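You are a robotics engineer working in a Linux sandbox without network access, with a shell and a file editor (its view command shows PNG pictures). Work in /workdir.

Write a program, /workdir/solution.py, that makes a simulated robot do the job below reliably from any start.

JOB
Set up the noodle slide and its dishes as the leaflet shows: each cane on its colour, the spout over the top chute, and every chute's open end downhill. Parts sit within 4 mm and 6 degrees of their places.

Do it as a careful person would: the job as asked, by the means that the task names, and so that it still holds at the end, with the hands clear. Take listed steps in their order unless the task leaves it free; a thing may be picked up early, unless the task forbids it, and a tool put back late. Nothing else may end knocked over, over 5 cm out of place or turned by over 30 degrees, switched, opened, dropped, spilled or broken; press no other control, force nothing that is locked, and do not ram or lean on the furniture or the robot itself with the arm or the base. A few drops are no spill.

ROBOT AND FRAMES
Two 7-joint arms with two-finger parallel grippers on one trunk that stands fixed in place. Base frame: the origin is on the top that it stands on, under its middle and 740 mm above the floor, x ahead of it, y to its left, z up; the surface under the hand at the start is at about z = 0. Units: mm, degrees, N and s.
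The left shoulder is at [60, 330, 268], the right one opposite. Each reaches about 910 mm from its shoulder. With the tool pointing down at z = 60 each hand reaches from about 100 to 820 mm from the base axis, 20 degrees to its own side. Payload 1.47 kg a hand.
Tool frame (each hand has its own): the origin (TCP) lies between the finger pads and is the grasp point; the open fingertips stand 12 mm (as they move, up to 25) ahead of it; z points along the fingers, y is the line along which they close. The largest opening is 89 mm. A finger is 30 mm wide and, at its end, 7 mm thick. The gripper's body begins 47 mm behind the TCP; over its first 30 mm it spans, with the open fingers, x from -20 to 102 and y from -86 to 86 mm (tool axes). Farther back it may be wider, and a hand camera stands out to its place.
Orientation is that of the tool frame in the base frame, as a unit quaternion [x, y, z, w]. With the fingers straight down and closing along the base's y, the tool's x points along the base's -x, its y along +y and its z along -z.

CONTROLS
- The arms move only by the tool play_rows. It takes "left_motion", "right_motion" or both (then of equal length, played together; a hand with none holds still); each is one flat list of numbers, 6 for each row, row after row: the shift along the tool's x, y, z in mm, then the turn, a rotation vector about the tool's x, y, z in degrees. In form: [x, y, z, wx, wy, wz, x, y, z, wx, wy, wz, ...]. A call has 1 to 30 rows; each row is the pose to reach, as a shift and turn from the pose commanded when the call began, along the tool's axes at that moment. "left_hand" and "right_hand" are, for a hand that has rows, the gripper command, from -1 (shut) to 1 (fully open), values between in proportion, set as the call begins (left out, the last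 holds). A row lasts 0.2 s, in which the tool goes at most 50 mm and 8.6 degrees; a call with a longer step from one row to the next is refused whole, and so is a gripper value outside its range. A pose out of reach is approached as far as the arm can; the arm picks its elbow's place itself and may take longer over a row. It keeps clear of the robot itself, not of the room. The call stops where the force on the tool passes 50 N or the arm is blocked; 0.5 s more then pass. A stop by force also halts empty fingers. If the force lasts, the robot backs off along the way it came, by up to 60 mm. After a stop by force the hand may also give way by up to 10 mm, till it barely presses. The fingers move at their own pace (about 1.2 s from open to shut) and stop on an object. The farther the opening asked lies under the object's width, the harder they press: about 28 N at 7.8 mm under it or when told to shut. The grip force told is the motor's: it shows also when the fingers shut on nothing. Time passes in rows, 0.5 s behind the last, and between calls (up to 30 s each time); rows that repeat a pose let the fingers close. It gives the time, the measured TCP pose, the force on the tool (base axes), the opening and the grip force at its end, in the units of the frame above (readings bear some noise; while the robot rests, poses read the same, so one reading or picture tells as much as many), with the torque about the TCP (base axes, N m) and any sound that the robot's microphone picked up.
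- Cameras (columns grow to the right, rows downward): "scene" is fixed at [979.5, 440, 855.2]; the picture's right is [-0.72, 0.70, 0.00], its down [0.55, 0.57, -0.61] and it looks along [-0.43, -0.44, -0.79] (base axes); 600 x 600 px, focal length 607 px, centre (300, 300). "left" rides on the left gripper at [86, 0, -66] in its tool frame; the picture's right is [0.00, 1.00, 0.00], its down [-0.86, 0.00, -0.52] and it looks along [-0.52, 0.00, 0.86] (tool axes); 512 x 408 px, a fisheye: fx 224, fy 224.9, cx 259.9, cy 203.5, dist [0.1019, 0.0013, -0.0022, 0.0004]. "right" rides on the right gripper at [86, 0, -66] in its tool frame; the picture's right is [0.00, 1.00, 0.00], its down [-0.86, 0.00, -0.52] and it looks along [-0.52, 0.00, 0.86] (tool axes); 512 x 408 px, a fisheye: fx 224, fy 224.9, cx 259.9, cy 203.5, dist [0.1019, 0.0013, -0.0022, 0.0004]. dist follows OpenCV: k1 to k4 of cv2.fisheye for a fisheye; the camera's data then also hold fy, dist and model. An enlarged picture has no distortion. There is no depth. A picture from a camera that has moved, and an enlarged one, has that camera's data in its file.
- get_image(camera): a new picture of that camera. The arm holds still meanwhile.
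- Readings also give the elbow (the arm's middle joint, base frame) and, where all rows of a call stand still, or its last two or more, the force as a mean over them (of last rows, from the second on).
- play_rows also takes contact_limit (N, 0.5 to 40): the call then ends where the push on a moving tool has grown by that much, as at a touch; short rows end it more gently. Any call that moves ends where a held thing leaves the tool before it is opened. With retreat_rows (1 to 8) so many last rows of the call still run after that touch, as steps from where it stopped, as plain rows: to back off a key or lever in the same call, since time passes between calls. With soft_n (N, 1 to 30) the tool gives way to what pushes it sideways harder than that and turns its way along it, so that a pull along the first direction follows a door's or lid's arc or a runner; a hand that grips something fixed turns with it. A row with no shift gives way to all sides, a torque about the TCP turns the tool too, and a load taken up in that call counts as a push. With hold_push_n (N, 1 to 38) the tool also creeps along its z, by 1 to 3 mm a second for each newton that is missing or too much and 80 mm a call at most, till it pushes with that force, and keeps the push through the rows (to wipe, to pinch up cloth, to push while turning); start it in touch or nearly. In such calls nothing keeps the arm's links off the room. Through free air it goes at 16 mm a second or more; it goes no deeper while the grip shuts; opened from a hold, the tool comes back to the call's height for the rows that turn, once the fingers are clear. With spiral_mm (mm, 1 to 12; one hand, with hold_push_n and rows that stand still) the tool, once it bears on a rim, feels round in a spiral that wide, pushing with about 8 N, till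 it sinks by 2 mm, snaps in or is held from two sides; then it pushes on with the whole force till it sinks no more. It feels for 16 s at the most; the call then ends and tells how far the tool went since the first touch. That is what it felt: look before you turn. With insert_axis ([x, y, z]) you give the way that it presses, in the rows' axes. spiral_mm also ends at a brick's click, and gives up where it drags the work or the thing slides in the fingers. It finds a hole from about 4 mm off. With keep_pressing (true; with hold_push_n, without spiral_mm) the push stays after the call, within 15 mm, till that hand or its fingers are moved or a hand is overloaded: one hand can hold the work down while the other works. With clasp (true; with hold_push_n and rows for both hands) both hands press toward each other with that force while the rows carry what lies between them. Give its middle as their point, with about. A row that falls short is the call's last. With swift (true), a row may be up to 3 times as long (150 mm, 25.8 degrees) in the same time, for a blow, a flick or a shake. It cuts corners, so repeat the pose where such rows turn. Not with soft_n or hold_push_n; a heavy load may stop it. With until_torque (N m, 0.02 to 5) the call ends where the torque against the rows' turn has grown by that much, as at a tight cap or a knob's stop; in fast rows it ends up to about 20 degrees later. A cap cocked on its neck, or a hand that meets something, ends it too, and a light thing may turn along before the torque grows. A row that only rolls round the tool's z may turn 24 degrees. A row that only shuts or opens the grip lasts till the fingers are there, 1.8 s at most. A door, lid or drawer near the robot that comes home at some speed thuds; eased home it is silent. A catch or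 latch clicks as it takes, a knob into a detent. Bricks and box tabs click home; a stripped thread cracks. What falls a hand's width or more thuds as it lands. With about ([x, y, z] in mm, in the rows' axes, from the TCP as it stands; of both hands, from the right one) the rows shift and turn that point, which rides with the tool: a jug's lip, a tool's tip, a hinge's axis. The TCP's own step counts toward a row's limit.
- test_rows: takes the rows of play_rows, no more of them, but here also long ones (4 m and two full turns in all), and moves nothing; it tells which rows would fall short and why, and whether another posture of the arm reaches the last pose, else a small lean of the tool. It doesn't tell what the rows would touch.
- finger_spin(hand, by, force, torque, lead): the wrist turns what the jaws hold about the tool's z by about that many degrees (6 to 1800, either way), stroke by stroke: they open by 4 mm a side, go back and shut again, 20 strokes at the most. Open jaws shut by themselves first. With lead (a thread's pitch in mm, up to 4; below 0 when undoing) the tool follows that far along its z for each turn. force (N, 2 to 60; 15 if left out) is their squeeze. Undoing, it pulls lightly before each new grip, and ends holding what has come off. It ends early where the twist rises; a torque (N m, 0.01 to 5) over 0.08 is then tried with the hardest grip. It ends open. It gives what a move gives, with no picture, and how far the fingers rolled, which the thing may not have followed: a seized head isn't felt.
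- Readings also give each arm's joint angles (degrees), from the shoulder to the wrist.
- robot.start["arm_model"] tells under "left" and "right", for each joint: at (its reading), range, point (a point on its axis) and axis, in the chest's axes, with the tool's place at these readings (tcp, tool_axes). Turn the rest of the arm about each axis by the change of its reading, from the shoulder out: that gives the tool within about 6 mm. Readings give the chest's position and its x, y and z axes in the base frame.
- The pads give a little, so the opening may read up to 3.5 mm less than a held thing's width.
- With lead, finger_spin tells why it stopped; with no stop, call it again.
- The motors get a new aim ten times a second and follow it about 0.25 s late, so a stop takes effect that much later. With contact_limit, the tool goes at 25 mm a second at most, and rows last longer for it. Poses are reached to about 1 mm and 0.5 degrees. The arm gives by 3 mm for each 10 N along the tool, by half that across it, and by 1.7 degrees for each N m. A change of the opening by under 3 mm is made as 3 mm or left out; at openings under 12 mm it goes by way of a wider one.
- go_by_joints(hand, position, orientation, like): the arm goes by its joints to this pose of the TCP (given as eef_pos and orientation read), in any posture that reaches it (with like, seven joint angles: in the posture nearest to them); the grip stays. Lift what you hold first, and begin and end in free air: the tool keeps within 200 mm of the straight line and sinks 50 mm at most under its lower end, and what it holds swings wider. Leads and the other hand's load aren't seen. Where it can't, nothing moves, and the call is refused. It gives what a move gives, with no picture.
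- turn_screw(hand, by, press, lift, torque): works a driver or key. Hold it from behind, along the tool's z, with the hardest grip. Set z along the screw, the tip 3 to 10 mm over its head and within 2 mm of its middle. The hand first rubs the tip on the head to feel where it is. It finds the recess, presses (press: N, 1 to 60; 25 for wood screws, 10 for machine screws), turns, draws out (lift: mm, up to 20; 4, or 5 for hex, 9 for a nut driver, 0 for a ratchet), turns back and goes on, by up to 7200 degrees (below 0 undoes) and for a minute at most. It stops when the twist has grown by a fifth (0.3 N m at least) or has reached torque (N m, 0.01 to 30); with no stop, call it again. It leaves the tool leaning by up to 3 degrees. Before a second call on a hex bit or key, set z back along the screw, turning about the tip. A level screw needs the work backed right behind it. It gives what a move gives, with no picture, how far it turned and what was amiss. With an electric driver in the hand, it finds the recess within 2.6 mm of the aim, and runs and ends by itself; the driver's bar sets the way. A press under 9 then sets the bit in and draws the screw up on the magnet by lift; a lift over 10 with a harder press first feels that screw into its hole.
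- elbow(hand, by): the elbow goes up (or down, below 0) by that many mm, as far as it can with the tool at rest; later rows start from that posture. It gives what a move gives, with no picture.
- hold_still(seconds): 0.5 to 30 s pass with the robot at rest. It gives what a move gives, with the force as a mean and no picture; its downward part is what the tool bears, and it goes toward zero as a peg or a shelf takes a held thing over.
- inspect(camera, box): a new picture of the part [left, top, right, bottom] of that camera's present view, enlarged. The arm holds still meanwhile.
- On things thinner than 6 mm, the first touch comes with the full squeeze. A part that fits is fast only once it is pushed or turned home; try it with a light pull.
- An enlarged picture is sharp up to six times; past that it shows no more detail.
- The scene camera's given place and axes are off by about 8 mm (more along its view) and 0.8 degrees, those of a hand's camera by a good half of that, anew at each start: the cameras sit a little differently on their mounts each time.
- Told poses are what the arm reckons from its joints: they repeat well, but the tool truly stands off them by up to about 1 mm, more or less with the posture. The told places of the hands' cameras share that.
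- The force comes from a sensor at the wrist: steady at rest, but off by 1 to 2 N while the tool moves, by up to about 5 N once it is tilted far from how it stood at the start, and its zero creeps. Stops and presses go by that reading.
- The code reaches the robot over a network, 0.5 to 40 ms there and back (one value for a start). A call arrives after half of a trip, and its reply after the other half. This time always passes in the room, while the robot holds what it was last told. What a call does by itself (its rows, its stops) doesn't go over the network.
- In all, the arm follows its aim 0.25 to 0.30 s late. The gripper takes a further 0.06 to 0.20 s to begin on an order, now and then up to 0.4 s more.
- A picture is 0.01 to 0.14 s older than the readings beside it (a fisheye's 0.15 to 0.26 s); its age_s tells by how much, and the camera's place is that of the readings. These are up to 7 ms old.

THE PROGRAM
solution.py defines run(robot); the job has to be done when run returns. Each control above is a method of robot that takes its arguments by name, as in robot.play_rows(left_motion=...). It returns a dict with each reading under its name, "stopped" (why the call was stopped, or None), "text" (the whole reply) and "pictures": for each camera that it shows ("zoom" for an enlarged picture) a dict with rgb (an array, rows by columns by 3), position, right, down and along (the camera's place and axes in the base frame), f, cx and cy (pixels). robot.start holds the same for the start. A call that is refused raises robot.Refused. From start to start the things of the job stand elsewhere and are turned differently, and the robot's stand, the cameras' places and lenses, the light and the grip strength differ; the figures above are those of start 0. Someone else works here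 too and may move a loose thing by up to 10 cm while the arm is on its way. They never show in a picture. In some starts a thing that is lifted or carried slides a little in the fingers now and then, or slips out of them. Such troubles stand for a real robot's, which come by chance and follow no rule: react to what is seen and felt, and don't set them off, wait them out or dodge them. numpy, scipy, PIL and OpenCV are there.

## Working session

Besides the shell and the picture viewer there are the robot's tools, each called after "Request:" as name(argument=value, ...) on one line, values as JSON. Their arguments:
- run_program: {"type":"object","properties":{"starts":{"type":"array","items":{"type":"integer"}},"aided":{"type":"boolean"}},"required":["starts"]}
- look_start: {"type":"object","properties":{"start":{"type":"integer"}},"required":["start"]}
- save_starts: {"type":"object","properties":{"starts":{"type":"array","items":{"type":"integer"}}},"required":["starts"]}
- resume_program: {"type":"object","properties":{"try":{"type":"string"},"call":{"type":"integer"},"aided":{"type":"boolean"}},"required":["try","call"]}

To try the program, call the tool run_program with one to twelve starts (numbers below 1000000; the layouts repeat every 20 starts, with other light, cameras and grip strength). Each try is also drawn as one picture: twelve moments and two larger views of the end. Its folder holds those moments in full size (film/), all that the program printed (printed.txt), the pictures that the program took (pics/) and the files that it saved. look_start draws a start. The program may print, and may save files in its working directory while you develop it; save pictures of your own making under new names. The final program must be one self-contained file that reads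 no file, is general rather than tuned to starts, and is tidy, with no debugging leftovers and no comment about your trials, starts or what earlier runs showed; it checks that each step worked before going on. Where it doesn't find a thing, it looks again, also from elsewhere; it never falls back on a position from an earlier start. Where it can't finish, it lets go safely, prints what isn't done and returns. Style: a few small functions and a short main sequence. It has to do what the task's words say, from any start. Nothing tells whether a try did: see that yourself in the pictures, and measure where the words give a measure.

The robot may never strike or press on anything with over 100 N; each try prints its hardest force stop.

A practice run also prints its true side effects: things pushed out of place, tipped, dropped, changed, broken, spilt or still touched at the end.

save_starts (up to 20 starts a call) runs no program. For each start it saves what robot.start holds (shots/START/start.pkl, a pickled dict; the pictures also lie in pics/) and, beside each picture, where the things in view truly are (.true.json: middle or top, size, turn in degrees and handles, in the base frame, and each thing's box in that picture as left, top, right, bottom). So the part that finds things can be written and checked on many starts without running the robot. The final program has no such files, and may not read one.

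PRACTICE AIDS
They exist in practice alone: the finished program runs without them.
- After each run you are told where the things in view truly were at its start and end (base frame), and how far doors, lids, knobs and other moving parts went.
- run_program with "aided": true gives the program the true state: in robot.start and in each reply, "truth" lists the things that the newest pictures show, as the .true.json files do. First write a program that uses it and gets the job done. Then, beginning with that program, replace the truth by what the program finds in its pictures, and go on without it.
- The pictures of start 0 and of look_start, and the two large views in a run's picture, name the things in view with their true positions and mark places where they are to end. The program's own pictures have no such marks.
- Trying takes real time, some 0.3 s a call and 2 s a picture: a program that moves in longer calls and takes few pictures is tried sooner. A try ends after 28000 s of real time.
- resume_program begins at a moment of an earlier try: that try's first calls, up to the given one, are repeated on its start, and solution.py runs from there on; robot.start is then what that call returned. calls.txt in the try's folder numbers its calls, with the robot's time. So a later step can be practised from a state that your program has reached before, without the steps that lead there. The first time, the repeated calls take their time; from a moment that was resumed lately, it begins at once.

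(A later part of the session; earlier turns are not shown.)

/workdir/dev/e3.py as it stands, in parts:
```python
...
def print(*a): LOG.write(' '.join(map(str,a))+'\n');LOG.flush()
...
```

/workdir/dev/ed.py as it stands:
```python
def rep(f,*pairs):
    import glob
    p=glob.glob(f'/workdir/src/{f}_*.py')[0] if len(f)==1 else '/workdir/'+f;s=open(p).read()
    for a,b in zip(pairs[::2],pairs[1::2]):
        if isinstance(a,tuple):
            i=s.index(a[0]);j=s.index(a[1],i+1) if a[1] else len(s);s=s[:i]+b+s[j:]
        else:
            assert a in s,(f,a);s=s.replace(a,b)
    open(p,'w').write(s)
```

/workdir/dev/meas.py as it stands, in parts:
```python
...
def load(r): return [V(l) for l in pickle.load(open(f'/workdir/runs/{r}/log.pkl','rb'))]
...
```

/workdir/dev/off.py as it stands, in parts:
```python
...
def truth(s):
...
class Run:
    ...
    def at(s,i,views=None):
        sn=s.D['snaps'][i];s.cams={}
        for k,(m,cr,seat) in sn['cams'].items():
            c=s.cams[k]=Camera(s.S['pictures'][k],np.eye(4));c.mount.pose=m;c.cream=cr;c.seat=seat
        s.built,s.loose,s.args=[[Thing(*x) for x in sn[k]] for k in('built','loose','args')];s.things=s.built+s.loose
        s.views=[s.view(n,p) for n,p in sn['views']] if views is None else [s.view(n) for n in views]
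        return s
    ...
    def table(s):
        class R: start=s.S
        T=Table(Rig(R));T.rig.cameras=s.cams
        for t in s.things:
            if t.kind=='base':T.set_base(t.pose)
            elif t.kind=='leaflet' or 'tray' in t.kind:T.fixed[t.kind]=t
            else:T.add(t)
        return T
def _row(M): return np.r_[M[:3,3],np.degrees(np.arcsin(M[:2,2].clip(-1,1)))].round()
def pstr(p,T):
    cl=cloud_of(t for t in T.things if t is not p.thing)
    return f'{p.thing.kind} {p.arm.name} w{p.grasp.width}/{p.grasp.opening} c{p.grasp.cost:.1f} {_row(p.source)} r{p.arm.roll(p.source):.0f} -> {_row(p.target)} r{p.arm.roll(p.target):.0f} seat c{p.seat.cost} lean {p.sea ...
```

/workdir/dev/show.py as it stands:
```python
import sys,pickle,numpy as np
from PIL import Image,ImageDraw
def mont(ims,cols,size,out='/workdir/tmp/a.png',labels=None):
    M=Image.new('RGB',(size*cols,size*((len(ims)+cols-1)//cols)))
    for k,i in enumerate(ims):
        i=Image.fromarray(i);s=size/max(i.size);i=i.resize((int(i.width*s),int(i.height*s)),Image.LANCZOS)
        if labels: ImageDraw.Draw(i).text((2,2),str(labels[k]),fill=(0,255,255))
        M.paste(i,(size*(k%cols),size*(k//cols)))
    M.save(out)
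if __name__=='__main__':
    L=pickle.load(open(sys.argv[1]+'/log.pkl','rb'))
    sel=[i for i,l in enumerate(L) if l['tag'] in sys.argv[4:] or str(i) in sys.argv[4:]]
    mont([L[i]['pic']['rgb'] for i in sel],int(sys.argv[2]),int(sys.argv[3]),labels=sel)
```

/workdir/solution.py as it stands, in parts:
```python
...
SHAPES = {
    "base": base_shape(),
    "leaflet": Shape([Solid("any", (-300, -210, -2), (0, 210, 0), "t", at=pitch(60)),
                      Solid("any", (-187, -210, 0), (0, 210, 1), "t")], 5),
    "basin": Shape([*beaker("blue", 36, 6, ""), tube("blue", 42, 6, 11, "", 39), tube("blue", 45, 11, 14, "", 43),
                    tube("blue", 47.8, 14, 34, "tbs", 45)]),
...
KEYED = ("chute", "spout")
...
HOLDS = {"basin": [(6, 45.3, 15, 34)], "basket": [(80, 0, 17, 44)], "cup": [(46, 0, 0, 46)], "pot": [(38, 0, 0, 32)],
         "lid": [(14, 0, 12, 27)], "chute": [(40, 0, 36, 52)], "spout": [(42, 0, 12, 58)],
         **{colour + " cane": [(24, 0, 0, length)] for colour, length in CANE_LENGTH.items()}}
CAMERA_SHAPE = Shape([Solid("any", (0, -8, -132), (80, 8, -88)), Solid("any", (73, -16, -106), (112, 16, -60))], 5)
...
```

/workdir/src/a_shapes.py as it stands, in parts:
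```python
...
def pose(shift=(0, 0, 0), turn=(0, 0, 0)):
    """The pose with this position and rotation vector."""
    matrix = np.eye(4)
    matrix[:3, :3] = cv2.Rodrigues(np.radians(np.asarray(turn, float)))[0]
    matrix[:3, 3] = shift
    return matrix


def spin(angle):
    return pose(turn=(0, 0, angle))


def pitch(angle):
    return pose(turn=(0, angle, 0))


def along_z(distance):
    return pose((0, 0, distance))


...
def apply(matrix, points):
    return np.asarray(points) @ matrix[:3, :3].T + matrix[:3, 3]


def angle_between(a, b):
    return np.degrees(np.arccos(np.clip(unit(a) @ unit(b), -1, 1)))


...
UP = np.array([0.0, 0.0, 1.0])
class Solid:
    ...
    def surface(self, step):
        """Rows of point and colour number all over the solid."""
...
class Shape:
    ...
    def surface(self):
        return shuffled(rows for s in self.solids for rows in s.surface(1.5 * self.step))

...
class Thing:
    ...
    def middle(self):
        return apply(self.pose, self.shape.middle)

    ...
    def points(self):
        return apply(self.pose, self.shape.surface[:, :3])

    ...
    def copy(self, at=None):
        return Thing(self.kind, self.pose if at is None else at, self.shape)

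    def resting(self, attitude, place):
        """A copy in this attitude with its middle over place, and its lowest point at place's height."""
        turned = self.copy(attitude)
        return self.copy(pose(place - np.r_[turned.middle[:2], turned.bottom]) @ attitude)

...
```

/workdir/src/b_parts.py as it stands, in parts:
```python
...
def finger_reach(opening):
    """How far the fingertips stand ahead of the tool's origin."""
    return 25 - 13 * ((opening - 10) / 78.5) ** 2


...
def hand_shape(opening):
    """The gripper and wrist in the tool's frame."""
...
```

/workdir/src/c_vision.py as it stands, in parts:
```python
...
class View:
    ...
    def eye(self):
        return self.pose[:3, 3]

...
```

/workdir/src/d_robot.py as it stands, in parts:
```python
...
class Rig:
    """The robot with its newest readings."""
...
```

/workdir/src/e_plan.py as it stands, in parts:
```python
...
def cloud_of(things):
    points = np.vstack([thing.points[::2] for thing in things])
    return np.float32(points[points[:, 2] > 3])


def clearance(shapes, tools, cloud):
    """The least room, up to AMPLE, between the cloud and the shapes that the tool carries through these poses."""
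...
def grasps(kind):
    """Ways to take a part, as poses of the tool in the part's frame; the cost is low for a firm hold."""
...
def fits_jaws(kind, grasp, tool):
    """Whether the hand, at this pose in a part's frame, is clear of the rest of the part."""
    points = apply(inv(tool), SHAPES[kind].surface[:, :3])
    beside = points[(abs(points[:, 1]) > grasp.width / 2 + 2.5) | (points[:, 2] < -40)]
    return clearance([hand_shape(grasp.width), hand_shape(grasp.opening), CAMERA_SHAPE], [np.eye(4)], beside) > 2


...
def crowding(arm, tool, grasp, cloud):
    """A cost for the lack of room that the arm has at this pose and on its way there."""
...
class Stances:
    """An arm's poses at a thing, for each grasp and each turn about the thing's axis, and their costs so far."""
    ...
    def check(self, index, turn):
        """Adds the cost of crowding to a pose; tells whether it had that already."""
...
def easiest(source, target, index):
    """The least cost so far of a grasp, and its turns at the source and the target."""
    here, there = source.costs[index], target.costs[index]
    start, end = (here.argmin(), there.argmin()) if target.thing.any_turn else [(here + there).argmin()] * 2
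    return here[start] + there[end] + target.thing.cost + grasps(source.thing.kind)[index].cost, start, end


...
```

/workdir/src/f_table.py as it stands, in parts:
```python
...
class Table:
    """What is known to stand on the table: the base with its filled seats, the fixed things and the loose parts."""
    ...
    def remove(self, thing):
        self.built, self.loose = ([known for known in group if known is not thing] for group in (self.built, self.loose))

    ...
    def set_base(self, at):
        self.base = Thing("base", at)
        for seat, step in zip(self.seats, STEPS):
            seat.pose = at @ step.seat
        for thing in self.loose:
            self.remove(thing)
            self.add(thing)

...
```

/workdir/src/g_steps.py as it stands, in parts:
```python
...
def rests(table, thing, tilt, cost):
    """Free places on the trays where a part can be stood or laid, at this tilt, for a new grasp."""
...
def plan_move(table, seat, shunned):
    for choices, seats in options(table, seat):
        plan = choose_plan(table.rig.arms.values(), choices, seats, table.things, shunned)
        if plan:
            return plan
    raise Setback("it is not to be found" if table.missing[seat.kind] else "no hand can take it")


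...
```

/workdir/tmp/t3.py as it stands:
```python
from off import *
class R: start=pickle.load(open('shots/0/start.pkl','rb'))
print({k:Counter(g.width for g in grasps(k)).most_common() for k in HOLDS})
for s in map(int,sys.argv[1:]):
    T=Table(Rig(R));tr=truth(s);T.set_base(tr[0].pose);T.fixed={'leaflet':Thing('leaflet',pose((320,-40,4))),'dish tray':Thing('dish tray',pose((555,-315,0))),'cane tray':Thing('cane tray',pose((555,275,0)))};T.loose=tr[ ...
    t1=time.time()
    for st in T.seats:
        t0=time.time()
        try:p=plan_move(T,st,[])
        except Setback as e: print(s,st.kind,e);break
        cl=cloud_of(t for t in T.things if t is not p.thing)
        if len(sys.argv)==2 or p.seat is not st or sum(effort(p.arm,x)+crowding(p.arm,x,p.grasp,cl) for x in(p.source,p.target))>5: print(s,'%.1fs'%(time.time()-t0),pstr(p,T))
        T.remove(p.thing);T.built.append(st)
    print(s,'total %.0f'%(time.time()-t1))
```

```bash
cd /workdir && cat > tmp/t4.py <<'E'
from off import *
class R: start=pickle.load(open('shots/0/start.pkl','rb'))
def mk(s):
    T=Table(Rig(R));tr=truth(s);T.set_base(tr[0].pose);T.fixed={'leaflet':Thing('leaflet',pose((320,-40,4))),'dish tray':Thing('dish tray',pose((555,-315,0))),'cane tray':Thing('cane tray',pose((555,275,0)))};T.loose=tr[1:]+[Thing('white cane',pose((440,-230,6))),Thing('spout',pose((300,-320,21))@spin(200+50*s)@pitch(90)@spin(71))]
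    return T
E
./py - <<'E'
exec(open('tmp/t4.py').read())
T=mk(0)
T.loose=[t for t in T.loose if t.kind!='basin'];T.built.append(T.seats[0])
b=[t for t in T.loose if t.kind=='basket'][0];arm=T.rig.arms['right']
cl=cloud_of(t for t in T.things if t is not b)
for i,g in enumerate(grasps('basket')):
    if g.pose[2,2]>-0.9: continue
    S=Stances(arm,T.seats[1],T.seats[1].pose,T.seats[1].pose,cl);S2=Stances(arm,b,b.pose,b.pose,cl)
    for k in range(24):S.check(i,k);S2.check(i,k)
    k=S.costs[i].argmin()
    print(i,_row(g.pose) if 0 else g.pose[:3,3],g.cost,S.costs[i].min(),S2.costs[i].min(),[clearance([s],[S.tools[i,k]],cl) for s in (hand_shape(g.opening),hand_shape(g.width))])
for h in HOLDS['chute'][1:2]:
    w,end,l=h
    for down,bite in ((5,6),(10,6),(10,10)):
        tip=end@along_z(-down)@pitch(180)@along_z(bite)@along_z(-finger_reach(w))
        pts=apply(inv(tip),SHAPES['chute'].surface[:,:3]);be=pts[abs(pts[:,1])>w/2+2.5]
        sec=pts[abs(pts[:,0])<3]
        print(down,bite,[clearance([s],[np.eye(4)],be) for s in (hand_shape(w),hand_shape(17),hand_shape(29),CAMERA_SHAPE)])
    print(sec[np.argsort(sec[:,2])][:,1:].round(1).tolist())
E
```

```text
0 [-0.    0.   46.66] 5.454545454545454 inf 1.4590737604663597e-11 [np.float64(3.8289971853628657), np.float64(0.9999980373244064)]
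1 [-0.    0.   47.66] 6.0 inf 1.4590737604663597e-11 [np.float64(4.828997185362866), np.float64(1.9999980373244064)]
2 [-0.    0.   42.66] 4.0 inf 1.4590737604663597e-11 [np.float64(-0.17099899993986867), np.float64(-2.9577407836914062)]
3 [-0.    0.   38.66] 3.1578947368421053 inf 1.4590737604663597e-11 [np.float64(-3.2191314697265625), np.float64(-2.957744598388672)]
4 [-0.    0.   30.66] 2.857142857142857 inf 1.4590737604663597e-11 [np.float64(-3.2910118103027344), np.float64(-2.957744598388672)]
5 [-0.    0.   32.66] 2.857142857142857 inf 1.4590737604663597e-11 [np.float64(-3.2910118103027344), np.float64(-2.957744598388672)]
6 [ 0.    0.   20.66] 2.857142857142857 inf 3.5000000461203924 [np.float64(-3.2910118103027344), np.float64(-3.3670997619628906)]
7 [ 0.81  0.   46.59] 5.0 inf 0.11111111112555344 [np.float64(1.281305840148022), np.float64(-1.0953465061326249)]
8 [-0.81  0.   46.59] 5.0 inf 0.11111111112555262 [np.float64(1.5914264227285884), np.float64(-1.0953455524583084)]
9 [ 1.5   0.   47.53] 5.454545454545454 inf 0.11111111112555344 [np.float64(2.2395220224353016), np.float64(-0.5021153049607499)]
10 [-1.5   0.   47.53] 5.454545454545454 inf 0.11111111112555262 [np.float64(2.6370034719839595), np.float64(-0.19199567605449985)]
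11 [ 1.5   0.   42.53] 3.75 inf 0.11111111112555344 [np.float64(-1.973790595398853), np.float64(-2.3455734252929688)]
12 [-1.5   0.   42.53] 3.75 inf 0.11111111112555262 [np.float64(-1.7890396118164062), np.float64(-2.9577407836914062)]
13 [ 0.81  0.   38.59] 3.0 inf 0.11111111112555344 [np.float64(-3.2191314697265625), np.float64(-2.9577407836914062)]
14 [-0.81  0.   38.59] 3.0 inf 0.11111111112555262 [np.float64(-3.2191314697265625), np.float64(-3.1292381286621094)]
15 [ 0.12  0.   30.65] 2.857142857142857 inf 0.1709680231265964 [np.float64(-3.2910118103027344), np.float64(-3.1292381286621094)]
16 [-0.12  0.   30.65] 2.857142857142857 inf 0.17096802312659432 [np.float64(-3.2910118103027344), np.float64(-3.1292381286621094)]
17 [ 1.5   0.   32.53] 2.857142857142857 inf 0.11111111112555425 [np.float64(-3.2910118103027344), np.float64(-3.1292381286621094)]
18 [-1.5   0.   32.53] 2.857142857142857 inf 0.11111111112555262 [np.float64(-3.2910118103027344), np.float64(-3.1292381286621094)]
19 [-0.58  0.   20.71] 2.857142857142857 inf 6.324284936602968 [np.float64(-3.2910118103027344), np.float64(-3.3670997619628906)]
20 [ 0.58  0.   20.71] 2.857142857142857 inf 6.324284936602966 [np.float64(-3.2910118103027344), np.float64(-3.3670997619628906)]
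21 [ 1.59  0.   46.38] 5.0 inf 0.44444444445843767 [np.float64(-0.5517005920410156), np.float64(-1.5671177463669999)]
22 [-1.59  0.   46.38] 5.0 inf 0.44444444445843767 [np.float64(-0.5517005920410156), np.float64(-2.8218327121873124)]
23 [ 2.96  0.   47.14] 5.454545454545454 inf 0.44444444445843767 [np.float64(0.11859130859374467), np.float64(-1.9482994079589844)]
24 [-2.96  0.   47.14] 5.454545454545454 inf 0.44444444445843767 [np.float64(0.26851897491364696), np.float64(-1.9482994079589844)]
25 [ 2.96  0.   42.14] 3.75 inf 0.44444444445843767 [np.float64(-2.564397284851978), np.float64(-2.9577369689941406)]
26 [-2.96  0.   42.14] 3.75 inf 0.44444444445843767 [np.float64(-2.573810577392578), np.float64(-2.957744598388672)]
27 [ 1.59  0.   38.38] 3.0 inf 0.44444444445843767 [np.float64(-3.2191314697265625), np.float64(-2.957744598388672)]
28 [-1.59  0.   38.38] 3.0 inf 0.44444444445843767 [np.float64(-3.2191314697265625), np.float64(-2.957744598388672)]
29 [ 0.23  0.   30.62] 2.857142857142857 inf 0.8113840667540415 [np.float64(-3.2910118103027344), np.float64(-3.1292381286621094)]
30 [-0.23  0.   30.62] 2.857142857142857 inf 0.8113840667540406 [np.float64(-3.2910118103027344), np.float64(-3.1292381286621094)]
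31 [ 2.96  0.   32.14] 2.857142857142857 inf 0.5618779377413532 [np.float64(-3.2910118103027344), np.float64(-3.1292381286621094)]
32 [-2.96  0.   32.14] 2.857142857142857 inf 0.5618779377413523 [np.float64(-3.2910118103027344), np.float64(-3.1292381286621094)]
33 [-1.14  0.   20.86] 2.857142857142857 inf 9.324785399679834 [np.float64(-3.2910118103027344), np.float64(-3.3670997619628906)]
34 [ 1.14  0.   20.86] 2.857142857142857 inf 9.324785399679815 [np.float64(-3.2910118103027344), np.float64(-3.2407246189255936)]
5 6 [np.float64(-2.696707118443248), np.float64(2.270609645355912), np.float64(8.187273483874781), np.float64(22.0)]
10 6 [np.float64(-2.6967071184432463), np.float64(2.2706096453559135), np.float64(7.774292374782564), np.float64(22.0)]
10 10 [np.float64(-2.696707118443248), np.float64(2.117443428822619), np.float64(4.175260445340816), np.float64(22.0)]
[[-2.5, -0.9], [-2.3, -0.7], [-4.1, 0.3], [-4.0, 0.5], [-1.3, 0.8], [-1.2, 1.0], [-5.8, 1.4], [-5.6, 1.6], [-0.2, 2.4], [-0.2, 2.4], [-0.0, 2.6], [-0.0, 2.6], [-4.6, 3.1], [-4.5, 3.3], [-1.8, 3.6], [-1.7, 3.8], [-3.5, 4.7], [-3.3, 4.9], [-3.0, 5.5], [1.6, 5.6], [-2.8, 5.7], [1.8, 5.8], [-1.4, 8.8], [-1.2, 9.0], [2.8, 9.1], [3.0, 9.3], [-0.6, 12.5], [-0.5, 12.7], [3.4, 12.7], [3.5, 12.9], [-0.8, 16.2], [-0.6, 16.4], [3.2, 16.4], [3.4, 16.6], [-1.7, 19.8], [-32.0, 19.8], [-1.6, 20.0], [-31.8, 20.0], [2.4, 20.0], [2.6, 20.2], [-33.6, 20.9], [-33.5, 21.1], [-30.8, 21.4], [-30.7, 21.6], [-35.2, 22.1], [-35.1, 22.3], [-3.5, 23.0], [-29.7, 23.1], [-3.3, 23.2], [-29.5, 23.3], [1.1, 23.6], [-34.1, 23.7], [-29.1, 23.8], [-34.0, 23.9], [-29.0, 24.0], [-31.3, 24.2], [-31.2, 24.4], [-33.0, 25.3], [-33.0, 25.3], [-32.8, 25.6], [-32.8, 25.6], [-6.0, 25.8], [-5.8, 26.0], [-26.5, 26.4], [-26.4, 26.6], [-0.9, 26.7], [-9.0, 27.9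], [-8.9, 28.1], [-30.6, 28.2], [-23.3, 28.4], [-30.4, 28.4], [-23.2, 28.6], [-12.5, 29.3], [-3.5, 29.3], [-12.3, 29.5], [-19.8, 29.5], [-19.7, 29.7], [-16.1, 29.8], [-16.0, 30.1], [-27.7, 30.5], [-27.6, 30.7], [-6.5, 31.4], [-24.5, 32.2], [-24.3, 32.4], [-9.9, 32.9], [-21.0, 33.4], [-20.8, 33.6], [-13.5, 33.8], [-17.3, 33.8], [-17.2, 34.0]]
```

```bash
cd /workdir && ./py - <<'E'
from ed import rep
rep('e','bites = [(2, 10), (5, 6)','bites = [(2, 8), (5, 6)')
rep('b','*((7, pose((0, 0, 47.7), (-35, 0, 0)) @ pose((0, 16.5, 9))','*((9, pose((0, 0, 47.7), (-35, 0, 0)) @ pose((0, 15.3, 9))')
E
./py tmp/t3.py 0
```

```text
{'basin': [(6, 10)], 'basket': [(80, 256)], 'cup': [(46, 612)], 'pot': [(38, 572)], 'lid': [(40, 452), (14, 8)], 'spout': [(42, 606)], 'chute': [(40, 164), (20, 64), (9, 28)], 'yellow cane': [(24, 310)], 'blue cane': [(24, 310)], 'red cane': [(24, 310)], 'white cane': [(24, 302)]}
0 0.2s basin right w6/28 c4.0 [ 664. -283.   49.   -0.   -0.] r152 -> [ 456. -136.   59.   -0.   -0.] r198 seat c0 lean 0 e0.0 c0.0 e0.0 c0.0
0 12.3s basket right w80/89 c6.7 [ 602. -401.   55.    0.   -0.] r68 -> [450. -91.  68.  -0.  -0.] r203 seat c0 lean 0 e0.0 c0.0 e0.0 c7.5
0 0.7s cup right w46/68 c2.2 [ 545. -235.   46.   -0.   -0.] r176 -> [509. -17.  56.  -0.  -0.] r192 seat c0 lean 0 e0.0 c0.0 e0.0 c0.0
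0 0.5s cup right w46/68 c2.2 [ 501. -321.   46.   -0.   -0.] r140 -> [576. -45.  56.  -0.  -0.] r201 seat c0 lean 0 e0.0 c0.0 e0.0 c0.0
0 5.5s pot right w38/60 c4.0 [ 495. -389.   45.    0.    0.] r278 -> [440.  -1.  55.  -0.   0.] r273 seat c0 lean 0 e0.0 c0.0 e0.2 c0.5
0 1.0s lid right w14/36 c6.0 [ 421. -398.   47.   -0.   -0.] r164 -> [440.  -1.  82.  -0.  -0.] r213 seat c0 lean 0 e0.0 c0.0 e0.2 c0.8
0 3.4s yellow cane left w24/46 c3.0 [481. 188.  60.  10.   2.] r212 -> [ 601. -124.   70.    4.   -9.] r151 seat c0 lean 0 e0.1 c0.0 e0.2 c0.0
0 3.3s yellow cane left w24/46 c2.3 [381. 247.  48.  -7.   7.] r152 -> [ 526. -117.   64.  -10.    1.] r215 seat c0 lean 0 e0.1 c0.0 e0.5 c0.8
0 1.4s chute left w40/50 c4.2 [675. 275.  54.   0.   0.] r95 -> [ 562. -121.  101.   -0.    0.] r215 seat c0 lean 0 e0.0 c1.2 e0.3 c0.0
0 0.2s blue cane left w24/46 c1.6 [435. 129.  82.   0.   0.] r62 -> [642.   2.  98.   0.   0.] r82 seat c0 lean 0 e0.0 c0.0 e0.0 c0.0
0 0.6s blue cane left w24/46 c1.6 [475. 294.  87.   0.  10.] r279 -> [632. -76.  97.  -1. -10.] r116 seat c0 lean 0 e0.1 c0.0 e0.3 c0.0
0 1.2s chute left w40/50 c4.2 [607. 272.  56.   0.  10.] r280 -> [637. -35. 148.  -1. -10.] r113 seat c0 lean 0 e0.1 c1.2 e0.2 c0.0
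0 0.2s red cane left w24/46 c1.6 [430. 335. 133.  -0.  -0.] r194 -> [514.  43. 143.  -0.   0.] r130 seat c0 lean 0 e0.0 c0.0 e0.0 c0.0
0 0.3s red cane left w24/46 c1.6 [475. 375. 133.  -0.  -0.] r189 -> [593.  33. 143.  -0.   0.] r202 seat c0 lean 0 e0.0 c0.0 e0.0 c0.0
0 0.2s chute left w40/62 c3.8 [539. 275.  62.  -0.  -0.] r277 -> [554.  38. 199.  -0.   0.] r204 seat c0 lean 0 e0.0 c0.0 e0.0 c0.0
0 0.4s white cane right w24/46 c1.6 [ 440. -230.  173.   -0.    0.] r270 -> [437.  52. 183.  -0.   0.] r232 seat c0 lean 0 e0.0 c0.0 e0.5 c0.1
0 1.7s spout right w42/64 c3.8 [ 263. -355.   26.   11.   73.] r304 -> [ 444. -345.   54.   13.   57.] r69 seat c6 lean 0 e15.4 cinf e4.3 c0.0
0 total 33
```

```bash
cd /workdir && ./py - <<'E'
from ed import rep
rep('e',('    def check(self, index, turn):','def handlings'),'''    def check(self, index, turn):
        """Adds the cost of crowding to a pose, once; tells whether the pose is possible."""
        if (index, turn) not in self.checked:
            self.checked.add((index, turn))
            kind, tool, grasp = self.thing.kind, self.tools[index, turn], grasps(self.thing.kind)[index]
            cost = crowding(self.arm, tool, grasp, self.cloud)
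            fits = kind not in KEYED or (cost < np.inf and fits_jaws(kind, grasp, inv(self.at) @ tool))
            self.costs[index, turn] += cost if fits else np.inf
        return self.costs[index, turn] < np.inf


''',
'''        (_, start, end), number, index = heapq.heappop(queue)
        source, target = pairs[number]
        if not (source.check(index, start) and target.check(index, end)):
            heapq.heappush(queue, (easiest(source, target, index), number, index))
            continue
''','''        (cost, start, end), number, index = heapq.heappop(queue)
        source, target = pairs[number]
        possible = source.check(index, start) and target.check(index, end)
        if not possible or easiest(source, target, index) != (cost, start, end):
            heapq.heappush(queue, (easiest(source, target, index), number, index))
            continue
''')
E
cat dev/ed.py; ls runs; for r in runs/0*_*; do [ -f $r/log.txt ] && echo $r $(grep -m1 '+  <spout' $r/log.txt) $(grep -m1 '+  <white' $r/log.txt) $(grep -m1 '+  <leaflet' $r/log.txt); done
```

```text
def rep(f,*pairs):
    import glob
    p=glob.glob(f'/workdir/src/{f}_*.py')[0] if len(f)==1 else '/workdir/'+f;s=open(p).read()
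    for a,b in zip(pairs[::2],pairs[1::2]):
        if isinstance(a,tuple):
            i=s.index(a[0]);j=s.index(a[1],i+1) if a[1] else len(s);s=s[:i]+b+s[j:]
        else:
            assert a in s,(f,a);s=s.replace(a,b)
    open(p,'w').write(s)
002_start1
003_start0
004_start1
005_start1
006_start1
007_start1
007_start10
007_start13
007_start9
008_start0
008_start1
009_start0
010_start0
011_start0
011_start1
011_start2
011_start3
runs/006_start1
runs/007_start1
runs/007_start10
runs/007_start13
runs/007_start9
runs/008_start0 + <spout [ 349.1 -299.4 21. -25. -51.5 -25.7] > + <white cane [ 439.9 -228.6 3.5 -0.1 -0.3 -93. ] >
runs/008_start1
runs/009_start0
runs/010_start0
runs/011_start0 + <spout [ 349. -300. 21.3 -24.8 -51.7 -25.6] > + <white cane [ 439.2 -229.5 3.7 0.1 -0.1 -93. ] >
runs/011_start1 + <spout [ 287.6 -286.9 21.1 -45.4 -35. 127.3] > + <white cane [ 439. -228.7 4.2 0.2 -0.5 -89. ] >
runs/011_start2 + <spout [ 439.7 -271.6 4.4 3. -10.5 -84.8] > + <white cane [ 434.8 -224.6 3.7 0. -0.1 -87.4] >
runs/011_start3 + <spout [ 363.2 -299.4 -0.9 13.1 11.4 37.9] > + <white cane [ 439.7 -230.6 3.1 0.1 0. -91.7] >
```

```bash
cd /workdir && cat > tmp/t5.py <<'E'
from off import *
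for name in ('011_start0','011_start1','011_start2','011_start3'):
    r=Run(name);i=[i for i,s in enumerate(r.D['snaps']) if s['name']=='survey end'][0]
    T=r.at(i).table();T.fixed.update({'dish tray':Thing('dish tray',pose((555,-315,0))),'cane tray':Thing('cane tray',pose((555,275,0)))})
    T.loose=[t for t in T.loose if t.kind=='spout'];T.built=T.seats[:-1]
    print(name,T.loose[0].middle,T.loose[0].lean,_row(T.fixed['leaflet'].pose),T.seats[-1].middle)
    for k in range(3):
        t0=time.time()
        try:p=plan_move(T,T.seats[-1],[])
        except Setback as e: print(e);break
        print('  %.1fs'%(time.time()-t0),pstr(p,T))
        T.remove(p.thing);T.add(p.thing.copy(p.target@inv(p.source)@p.at))
        if not T.empty:break
E
./py tmp/t5.py
```

```text
Traceback (most recent call last):
  File "/workdir/tmp/t5.py", line 3, in <module>
    r=Run(name);i=[i for i,s in enumerate(r.D['snaps']) if s['name']=='survey end'][0]
                  ~~~~~~~~~~~~~~~~~~~~~~~~~~~~~~~~~~~~~~~~~~~~~~~~~~~~~~~~~~~~~~~~~^^^
IndexError: list index out of range
```

```bash
cd /workdir && sed -i "s/=='survey end'/=='try_step'/" tmp/t5.py && ./py tmp/t5.py
```

```text
Traceback (most recent call last):
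  File "/workdir/tmp/t5.py", line 6, in <module>
    print(name,T.loose[0].middle,T.loose[0].lean,_row(T.fixed['leaflet'].pose),T.seats[-1].middle)
                                                 ^^^^
NameError: name '_row' is not defined. Did you mean: 'as_row'?
```

```bash
cd /workdir && sed -i "s/_row(/rw(/g; s/asrw(/as_row(/g" tmp/t5.py dev/off.py && ./py tmp/t5.py
```

```text
011_start0 [ 349.68 -332.46   16.07] 90.05513669517809 [363.   2.   6.  -0.  -0.] [449.95  50.26 213.  ]
  2.2s spout right w42/64 c4.3 [ 329. -353.   40.   10.   50.] r79 -> [453.  45. 240. -37.  13.] r248 seat c4 lean 0 e3.9 c3.5 e1.8 c0.0
  0.3s spout left w42/64 c2.2 [434.  52. 237.  -0.   0.] r106 -> [434.  52. 237.  -0.   0.] r214 seat c0 lean 0 e0.0 c0.0 e0.0 c0.0
011_start1 [ 255.69 -292.9    15.57] 90.92748673359698 [361.  -3.   7.  -0.   0.] [ 522.4  -122.66  213.  ]
  7.4s spout right w42/64 c3.8 [ 255. -319.   40.  -31.   -7.] r145 -> [ 441. -386.   50.    0.   35.] r246 seat c8 lean 85 e1.6 c3.9 e1.4 c0.0
  2.7s spout right w42/64 c4.3 [ 441. -375.   50.    0.  -45.] r288 -> [ 540. -148.  240.  -33.   19.] r237 seat c0 lean 0 e2.3 c0.0 e1.8 c0.0
011_start2 [ 442.63 -292.16   29.96] 11.013169611985399 [358.   2.   5.  -1.  -0.] [451.84 -96.68 213.  ]
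  1.1s spout right w42/64 c2.2 [ 442. -280.   56.   -0.    1.] r261 -> [ 451. -114.  237.   -1.   10.] r112 seat c0 lean 0 e0.0 c0.0 e0.1 c0.0
011_start3 [ 381.51 -284.56   21.99] 17.625677102006005 [369.  17.   6.  -1.  -0.] [ 501.8  -117.07  213.  ]
  0.6s spout right w42/64 c2.2 [ 375. -290.   50.  -10.   -2.] r118 -> [ 505. -134.  237.   -6.    8.] r74 seat c0 lean 0 e0.2 c0.0 e0.1 c0.0
```

```bash
cd /workdir && cat > tmp/t6.py <<'E'
exec(open('tmp/t4.py').read())
rg=np.random.default_rng(int(sys.argv[1]))
for n in range(int(sys.argv[2])):
    s=rg.integers(20);T=mk(s);T.fixed['leaflet'].pose=pose((360,0,4));k=rg.integers(17) if len(sys.argv)<4 else int(rg.choice(sys.argv[3:]))
    for st in T.seats[:k+1]:
        t=[t for t in T.loose if t.kind==st.kind][0];T.remove(t)
    T.built=T.seats[:k]
    cl=cloud_of(T.things)
    for _ in range(200):
        f=rg.random();p=(t.middle*f+st.middle*(1-f)+rg.normal(size=3)*30)*(1,1,0)
        att=spin(rg.random()*360)@(pose(turn=(rg.choice([75,-75,90,180]),0,0)) if t.kind=='chute' else pitch({'lid':40,'basin':0,'basket':0}.get(t.kind,90)))
        x=t.resting(att,p);p[2]=cl[KDTree(x.points[:,:2]).query(cl[:,:2],distance_upper_bound=5)[0]<4,2].max(initial=0)
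        x=t.resting(att,p)
        if p[2]<(12 if n%2 else 37):break
    T.loose.append(x);print(s,k,x.kind,x.middle.round(),'lean %.0f'%x.lean,'z',p[2])
    for _ in range(4):
        t0=time.time()
        try:p=plan_move(T,st,[])
        except Setback as e: print('   FAIL',e,'%.0fs'%(time.time()-t0));break
        print('   %.0fs'%(time.time()-t0),pstr(p,T).replace('  ',' ').replace('.  ',' ').replace('. ',' '))
        T.remove(p.thing);T.add(p.thing.copy(p.target@inv(p.source)@p.at))
        if st in T.built:break
E
(timeout 560 ./py tmp/t6.py 1 12 > tmp/o1 2>&1 &  timeout 560 ./py tmp/t6.py 2 8 8 11 14 5 > tmp/o2 2>&1; wait); cat tmp/o1 tmp/o2
```

```text
9 8 chute [664.  96.  45.] lean 180 z 16.100000381469727
   10s chute left w40/50 c4.2 [602 235 54 0 -0.] r283 -> [642 -17 101 -0 0.] r123 seat c0 lean 0 e0.0 c1.2 e0.2 c0.0
16 5 lid [ 357. -435.   20.] lean 40 z 0.0
   3s lid right w14/24 c6.5 [ 357 -417 42 -4 -38.] r201 -> [ 524 -114 83 -3 -10.] r132 seat c0 lean 0 e2.4 c1.5 e0.1 c1.5
14 2 cup [ 542. -166.   39.] lean 90 z 16.0
   3s cup right w46/68 c2.6 [ 546 -188 47 -7 49.] r75 -> [558 -40 61 40 -1.] r51 seat c0 lean 0 e2.8 c0.1 e1.9 c0.0
7 10 blue cane [480. 150.  22.] lean 90 z 10.0
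   14s blue cane right w24/34 c2.7 [460 171 42 20 -5.] r120 -> [ 597 -410 82 57 29.] r78 seat c6 lean 0 e3.1 c8.3 e8.0 c0.0
   1s blue cane right w24/46 c1.6 [ 615 -400 88 -0 0.] r234 -> [591 38 98 -0 -0.] r209 seat c0 lean 0 e0.0 c0.0 e0.0 c0.0
11 8 chute [685. 132.  65.] lean 180 z 36.0
   4s chute left w40/50 c4.2 [607 272 56 0 10.] r280 -> [694 16 103 -1 -10.] r110 seat c0 lean 0 e0.1 c1.2 e0.6 c0.0
15 14 chute [542. 168.  27.] lean 75 z 10.0
   FAIL no hand can take it 3s
14 10 blue cane [559. 120.  28.] lean 90 z 16.0
   26s blue cane left w24/34 c2.7 [547 145 49 6 -14.] r310 -> [435 189 82 0 75.] r300 seat c6 lean 0 e0.8 c0.6 e8.6 c0.0
   0s blue cane left w24/46 c1.6 [435 210 88 -0 0.] r119 -> [613 90 98 -0 0.] r203 seat c0 lean 0 e0.0 c0.0 e0.0 c0.0
17 3 cup [ 524. -298.   29.] lean 90 z 6.0
   10s cup right w46/56 c5.1 [ 507 -303 46 47 10.] r192 -> [552 34 54 48 -11.] r80 seat c0 lean 0 e4.0 c5.1 e4.2 c4.7
4 6 yellow cane [646.  21.  48.] lean 90 z 36.0
   8s yellow cane left w24/46 c3.5 [662 48 62 -7 -32.] r242 -> [648 20 72 60 4.] r253 seat c0 lean 0 e1.2 c0.6 e4.2 c0.0
18 0 basin [ 608. -267.   23.] lean 0 z 6.0
   1s basin right w6/28 c4.0 [ 608 -312 49 -0 -0.] r181 -> [ 636 -176 59 -0 -0.] r172 seat c0 lean 0 e0.0 c0.0 e0.0 c0.0
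19 1 basket [ 547. -257.   58.] lean 0 z 36.0
   16s basket right w80/89 c2.9 [ 547 -257 67 -0 0.] r236 -> [ 655 -380 37 -0 -0.] r160 seat c6 lean 0 e0.0 c0.0 e0.0 c0.0
   14s basket right w80/89 c6.7 [ 655 -380 55 -0 -0.] r167 -> [524 -47 68 -0 -0.] r123 seat c0 lean 0 e0.0 c0.0 e0.0 c7.5
8 1 basket [ 697. -385.   32.] lean 0 z 10.0
   10s basket right w80/89 c6.7 [ 697 -385 59 -0 -0.] r88 -> [479 46 68 0 -0.] r125 seat c0 lean 0 e0.0 c0.0 e0.2 c7.5
16 11 chute [653. 231.  36.] lean 75 z 19.0
   9s chute left w40/62 c3.8 [539 275 62 -0 -0.] r277 -> [535 83 154 -0 0.] r207 seat c0 lean 0 e0.0 c0.0 e0.0 c0.0
12 11 chute [560. 194.  82.] lean 75 z 64.96833801269531
   1s chute left w9/31 c4.0 [542 193 110 40 2.] r122 -> [534 106 153 2 -35.] r197 seat c0 lean 0 e1.8 c0.0 e1.4 c0.0
3 8 chute [686. 221.  48.] lean 180 z 19.0
   6s chute left w40/50 c4.2 [607 272 66 0 10.] r280 -> [641 35 113 1 -10.] r121 seat c0 lean 0 e0.1 c1.2 e0.1 c0.0
9 14 chute [523. 138.  27.] lean 75 z 10.0
   FAIL no hand can take it 2s
1 5 lid [ 563. -197.   30.] lean 40 z 10.0
   3s lid right w14/36 c6.0 [ 555 -211 53 13 27.] r133 -> [ 577 -122 83 -2 -10.] r126 seat c0 lean 0 e1.0 c0.0 e0.1 c1.5
2 5 lid [ 409. -295.   30.] lean 40 z 10.0
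   11s lid left w40/62 c7.5 [ 408 -294 42 11 -6.] r82 -> [465 180 38 7 7.] r71 seat c8 lean 40 e4.2 c4.8 e0.1 c7.1
   6s lid left w14/36 c6.0 [454 168 49 19 23.] r251 -> [ 506 -102 83 -6 -8.] r277 seat c0 lean 0 e1.1 c1.5 e0.2 c1.5
18 11 chute [608. 100.  45.] lean 180 z 16.0
   2s chute left w40/62 c3.8 [489 225 62 -0 -0.] r284 -> [518 32 154 -0 -0.] r221 seat c0 lean 0 e0.0 c0.0 e0.0 c0.0
11 5 lid [ 549. -229.   26.] lean 40 z 6.0
   2s lid right w14/36 c6.0 [ 562 -237 49 -25 16.] r220 -> [ 578 -113 83 7 -8.] r255 seat c0 lean 0 e1.0 c0.0 e0.1 c1.5
```

```bash
cd /workdir && cat > tmp/t7.py <<'E'
exec(open('tmp/t4.py').read())
T=mk(15);T.fixed['leaflet'].pose=pose((360,0,4));T.loose=[];T.built=T.seats[:14]
for roll in (70,90,180):
  for yaw in (0,45,90,135,180,270):
    x=Thing('chute').resting(spin(yaw)@pose(turn=(roll,0,0)),np.array([560,230,8]));T.loose=[x];T.built=T.seats[:14]
    cl=cloud_of(t for t in T.things if t is not x);arm=T.rig.arms['left']
    S=Stances(arm,x,x.pose,x.pose,cl);G=grasps('chute')
    ok=[(G[i].width,round(angle_between(G[i].pose[:3,2],-UP)),round(S.costs[i,k])) for i in range(len(G)) for k in (0,1) if S.costs[i,k]<99 and S.check(i,k)]
    print(roll,yaw,Counter(o[0] for o in ok),sorted(ok,key=lambda o:o[2])[:3])
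    try:print('    ',pstr(plan_move(T,T.seats[14],[]),T))
    except Setback as e:print('   FAIL')
E
./py tmp/t7.py
```

```text
70 0 Counter({9: 20}) [(9, 36, 1), (9, 36, 2), (9, 36, 2)]
     chute left w9/31 c4.0 [561. 215.  54.  -0.  35.] r203 -> [562. 275.  61. -35.   0.] r96 seat c6 lean 0 e1.4 c0.5 e1.4 c0.0
70 45 Counter({9: 20}) [(9, 35, 1), (9, 35, 1), (9, 36, 1)]
     chute left w9/19 c4.0 [570. 221.  50. -24.  24.] r60 -> [560. 275.  57. -35.  -0.] r276 seat c6 lean 0 e1.4 c0.1 e1.4 c0.0
70 90 Counter({9: 24}) [(9, 35, 2), (9, 35, 2), (9, 36, 2)]
     chute left w9/19 c4.0 [573. 231.  50. -35.   0.] r100 -> [560. 275.  57. -35.  -0.] r276 seat c6 lean 0 e1.4 c0.3 e1.4 c0.0
70 135 Counter({9: 16}) [(9, 35, 1), (9, 35, 2), (9, 36, 2)]
     chute left w9/31 c4.0 [570. 241.  54. -24. -24.] r139 -> [562. 275.  61. -35.  -0.] r276 seat c6 lean 0 e1.4 c0.6 e1.4 c0.0
70 180 Counter({9: 6}) [(9, 36, 3), (9, 36, 3), (9, 35, 4)]
     chute left w9/31 c4.0 [559. 245.  54.  -0. -35.] r174 -> [562. 275.  61. -35.  -0.] r276 seat c6 lean 0 e1.4 c2.4 e1.4 c0.0
70 270 Counter({9: 8}) [(9, 35, 5), (9, 35, 5), (9, 36, 6)]
     chute left w9/19 c4.5 [545. 229.  54.  35.   0.] r110 -> [562. 275.  61. -35.   0.] r96 seat c6 lean 0 e1.4 c3.7 e1.4 c0.0
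90 0 Counter() []
   FAIL
90 45 Counter() []
   FAIL
90 90 Counter() []
   FAIL
90 135 Counter() []
   FAIL
90 180 Counter({9: 2}) [(9, 36, 9), (9, 36, 10)]
     chute left w9/31 c5.4 [563. 254.  51. -10. -54.] r166 -> [562. 278.  60. -34. -10.] r278 seat c6 lean 0 e3.5 c5.8 e1.5 c0.0
90 270 Counter() []
   FAIL
180 0 Counter({20: 62}) [(20, 180, 0), (20, 180, 0), (20, 180, 0)]
   FAIL
180 45 Counter({20: 38}) [(20, 180, 0), (20, 180, 0), (20, 180, 0)]
     chute left w20/42 c6.0 [545. 189.  62. -21.  21.] r153 -> [546. 386.  41.  -0. -65.] r65 seat c8 lean 85 e1.0 c0.0 e6.4 c0.6
180 90 Counter({20: 42}) [(20, 180, 0), (20, 180, 0), (20, 180, 0)]
     chute left w20/42 c6.0 [579. 191.  62. -30.  -0.] r194 -> [546. 386.  41.  -0. -65.] r65 seat c8 lean 85 e1.0 c0.0 e6.4 c0.6
180 135 Counter({20: 62}) [(20, 180, 0), (20, 180, 0), (20, 180, 0)]
     chute left w20/42 c6.0 [601. 215.  62. -21. -21.] r232 -> [546. 386.  41.  -0. -65.] r65 seat c8 lean 85 e1.0 c0.0 e6.4 c0.6
180 180 Counter({20: 64}) [(20, 180, 0), (20, 180, 0), (20, 180, 0)]
     chute left w20/42 c6.0 [599. 249.  62.   0. -30.] r266 -> [546. 386.  41.  -0. -65.] r65 seat c8 lean 85 e1.0 c0.0 e6.4 c0.6
180 270 Counter({20: 32}) [(20, 180, 0), (20, 180, 0), (20, 180, 0)]
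     chute right w20/42 c6.0 [541. 269.  62.  30.   0.] r62 -> [ 494. -416.   41.    0.   65.] r61 seat c8 lean 85 e4.7 c0.0 e6.4 c0.6
```

View /workdir/shots/3/pics/000_scene.png

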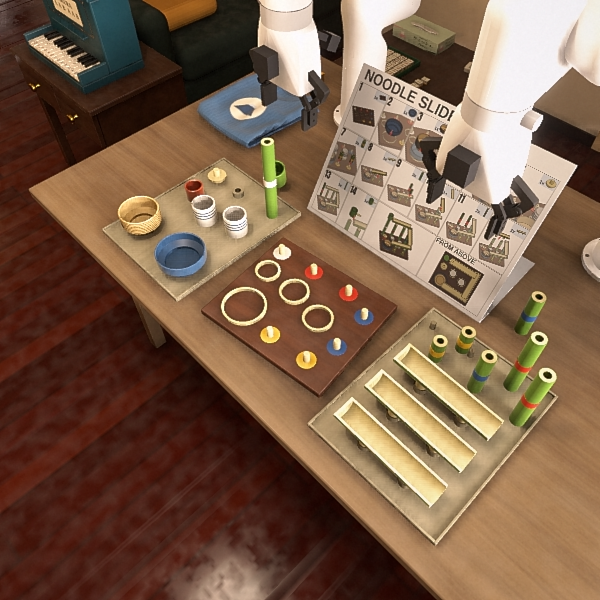

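```bash
cd /workdir && ./py - <<'E'
from ed import rep
rep('b','(20, pose((-40, 0, 12)) @ pitch(180) @ spin(a), 16)','(20, pose((-40, 0, 7)) @ pitch(180) @ spin(a), 20)')
rep('g','rests(table, thing, 40 if thing.kind == "lid" else 85, 8)','rests(table, thing, LYING_TILT.get(thing.kind, 85), 8)',
'range(90, 271, 45) if tilt','range(0, 360, 45) if tilt')
rep('b','# The changes of pose after','# How far the parts that do not lie flat on their side lean then.\nLYING_TILT = {"lid": 40, "chute": 70}\n# The changes of pose after')
E
time ./py tmp/t7.py | grep -A1 '^90\|^180' | cut -c1-150
```

```text
90 0 Counter({20: 14}) [(20, 120, 10), (20, 120, 10), (20, 120, 10)]
   FAIL
90 45 Counter({20: 4}) [(20, 150, 4), (20, 150, 5), (20, 150, 10)]
   FAIL
90 90 Counter({20: 18}) [(20, 105, 1), (20, 90, 1), (20, 105, 2)]
   FAIL
90 135 Counter({20: 14}) [(20, 90, 0), (20, 90, 0), (20, 90, 0)]
   FAIL
90 180 Counter({20: 10, 9: 2}) [(20, 130, 4), (20, 130, 4), (20, 120, 4)]
     chute left w9/31 c5.4 [563. 254.  51. -10. -54.] r166 -> [562. 278.  60. -34. -10.] r278 seat c6 lean 0 e3.5 c5.8 e1.5 c0.0
90 270 Counter({20: 6}) [(20, 105, 3), (20, 90, 3), (20, 120, 4)]
   FAIL
180 0 Counter({20: 180}) [(20, 180, 0), (20, 180, 0), (20, 180, 0)]
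   FAIL
180 45 Counter({20: 116}) [(20, 180, 0), (20, 180, 0), (20, 180, 0)]
   FAIL
180 90 Counter({20: 106}) [(20, 180, 0), (20, 180, 0), (20, 180, 0)]
   FAIL
180 135 Counter({20: 174}) [(20, 180, 0), (20, 180, 0), (20, 180, 0)]
   FAIL
180 180 Counter({20: 178}) [(20, 180, 0), (20, 180, 0), (20, 180, 0)]
   FAIL
180 270 Counter({20: 96}) [(20, 180, 0), (20, 180, 0), (20, 180, 0)]
   FAIL
real	0m46.231s
user	0m46.125s
sys	0m0.097s
```

```bash
cd /workdir && ./py - <<'E'
exec(open('tmp/t4.py').read())
T=mk(15);T.fixed['leaflet'].pose=pose((360,0,4));T.built=T.seats[:14]
x=Thing('chute').resting(spin(135)@pose(turn=(90,0,0)),np.array([560,230,8]));T.loose=[x]
cl=cloud_of(t for t in T.things if t is not x);arm=T.rig.arms['left'];G=grasps('chute')
for s in rests(T,x,70,8):
    S=Stances(arm,s,s.pose,s.pose,cl)
    ok=[(round(angle_between(G[i].pose[:3,2],-UP)),round(S.costs[i,k])) for i in range(len(G)) for k in (0,1) if G[i].width==20 and S.costs[i,k]<99 and S.check(i,k)]
    print(s.middle.round(),rw(s.pose)[3:],s.cost,sorted(ok,key=lambda o:o[1])[:3])
E
```

```text
[ 495. -330.   22.] [70.  0.] 8 []
[ 475. -320.   22.] [42. 42.] 8 []
[ 455. -390.   22.] [ 0. 70.] 8 []
[ 495. -350.   22.] [-42.  42.] 8 []
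[ 495. -310.   22.] [-70.   0.] 8 []
[ 495. -300.   22.] [-42. -42.] 8 []
[ 495. -380.   22.] [ -0. -70.] 8 []
[ 485. -340.   22.] [ 42. -42.] 8 []
[ 595. -330.   22.] [70.  0.] 8 []
[ 595. -360.   22.] [42. 42.] 8 []
[ 515. -390.   22.] [ 0. 70.] 8 []
[ 585. -360.   22.] [-42.  42.] 8 []
[ 595. -330.   22.] [-70.   0.] 8 []
[ 595. -340.   22.] [-42. -42.] 8 []
[ 515. -390.   22.] [ -0. -70.] 8 []
[ 595. -340.   22.] [ 42. -42.] 8 []
[ 665. -330.   22.] [70.  0.] 8 []
[ 615. -360.   22.] [42. 42.] 8 []
[ 615. -330.   22.] [ 0. 70.] 8 []
[ 635. -350.   22.] [-42.  42.] 8 []
[ 665. -330.   22.] [-70.   0.] 8 []
[ 625. -340.   22.] [-42. -42.] 8 []
[ 695. -390.   22.] [ -0. -70.] 8 []
[ 615. -340.   22.] [ 42. -42.] 8 []
[495. 280.  22.] [70.  0.] 8 []
[485. 310.  22.] [42. 42.] 12 []
[495. 360.  22.] [ 0. 70.] 12 []
[495. 350.  22.] [-42.  42.] 12 []
[495. 320.  22.] [-70.   0.] 12 []
[445. 370.  22.] [-42. -42.] 12 []
[475. 360.  22.] [ -0. -70.] 12 []
[485. 370.  22.] [ 42. -42.] 12 []
[555. 300.  22.] [70.  0.] 12 []
[545. 340.  22.] [42. 42.] 12 []
[535. 340.  22.] [ 0. 70.] 8 []
[515. 350.  22.] [-42.  42.] 12 []
[515. 330.  22.] [-70.   0.] 12 []
[515. 310.  22.] [-42. -42.] 12 []
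[585. 360.  22.] [ -0. -70.] 8 []
[565. 320.  22.] [ 42. -42.] 12 []
[695. 340.  22.] [70.  0.] 12 []
[675. 300.  22.] [42. 42.] 12 []
[615. 350.  22.] [ 0. 70.] 8 []
[665. 350.  22.] [-42.  42.] 12 []
[635. 340.  22.] [-70.   0.] 12 []
[685. 330.  22.] [-42. -42.] 12 []
[695. 290.  22.] [ -0. -70.] 8 []
[615. 370.  22.] [ 42. -42.] 12 []
```

```bash
cd /workdir && ./py - <<'E'
from ed import rep
rep('g','LYING_TILT.get(thing.kind, 85)','40 if thing.kind == "lid" else 88')
rep('b',('# How far the parts that do not lie flat','# The changes of pose after'),'')
E
time ./py tmp/t7.py | grep -A1 '^90\|^180' | cut -c1-150 | grep -v Counter
```

```text
     chute left w20/42 c3.3 [521. 258.  43.  -0. -30.] r84 -> [516. 389.  39.  -0. -32.] r69 seat c8 lean 88 e1.0 c9.1 e1.1 c6.4
     chute left w20/42 c6.0 [568. 280.  47.  38. -38.] r91 -> [596. 390.  43.  -0. -62.] r67 seat c8 lean 88 e4.5 c0.1 e5.2 c0.2
     chute left w20/30 c4.2 [540. 191.  45.  -0.  -0.] r196 -> [516. 381.  42.  -0.  -2.] r83 seat c8 lean 88 e0.0 c0.6 e0.0 c2.7
     chute left w20/42 c3.8 [574. 188.  45.   0.  -0.] r240 -> [516. 381.  42.  -0.  -2.] r83 seat c8 lean 88 e0.0 c0.0 e0.0 c3.0
     chute left w9/31 c5.4 [563. 254.  51. -10. -54.] r166 -> [562. 278.  60. -34. -10.] r278 seat c6 lean 0 e3.5 c5.8 e1.5 c0.0
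     chute left w20/30 c4.2 [580. 269.  45.  -0.  -0.] r187 -> [516. 381.  42.  -0.  -2.] r263 seat c8 lean 88 e0.0 c2.7 e0.0 c2.7
     chute left w20/42 c6.0 [521. 249.  67.  -0. -30.] r266 -> [596. 390.  43.  -0. -62.] r67 seat c8 lean 88 e1.0 c0.0 e5.2 c0.2
     chute left w20/42 c6.0 [602. 245.  67. -21.  21.] r146 -> [596. 390.  43.  -0. -62.] r67 seat c8 lean 88 e1.0 c0.0 e5.2 c0.2
     chute left w20/42 c6.0 [579. 271.  67. -30.   0.] r186 -> [596. 390.  43.  -0. -62.] r67 seat c8 lean 88 e1.0 c0.0 e5.2 c0.2
     chute left w20/42 c6.0 [545. 272.  67. -21. -21.] r227 -> [596. 390.  43.  -0. -62.] r67 seat c8 lean 88 e1.0 c0.0 e5.2 c0.2
     chute left w20/42 c6.0 [519. 249.  67.  -0. -30.] r266 -> [596. 390.  43.  -0. -62.] r67 seat c8 lean 88 e1.0 c0.0 e5.2 c0.2
     chute left w20/42 c6.0 [579. 269.  67. -30.   0.] r186 -> [596. 390.  43.  -0. -62.] r67 seat c8 lean 88 e1.0 c0.0 e5.2 c0.2
real	1m0.976s
user	1m0.863s
sys	0m0.110s
```

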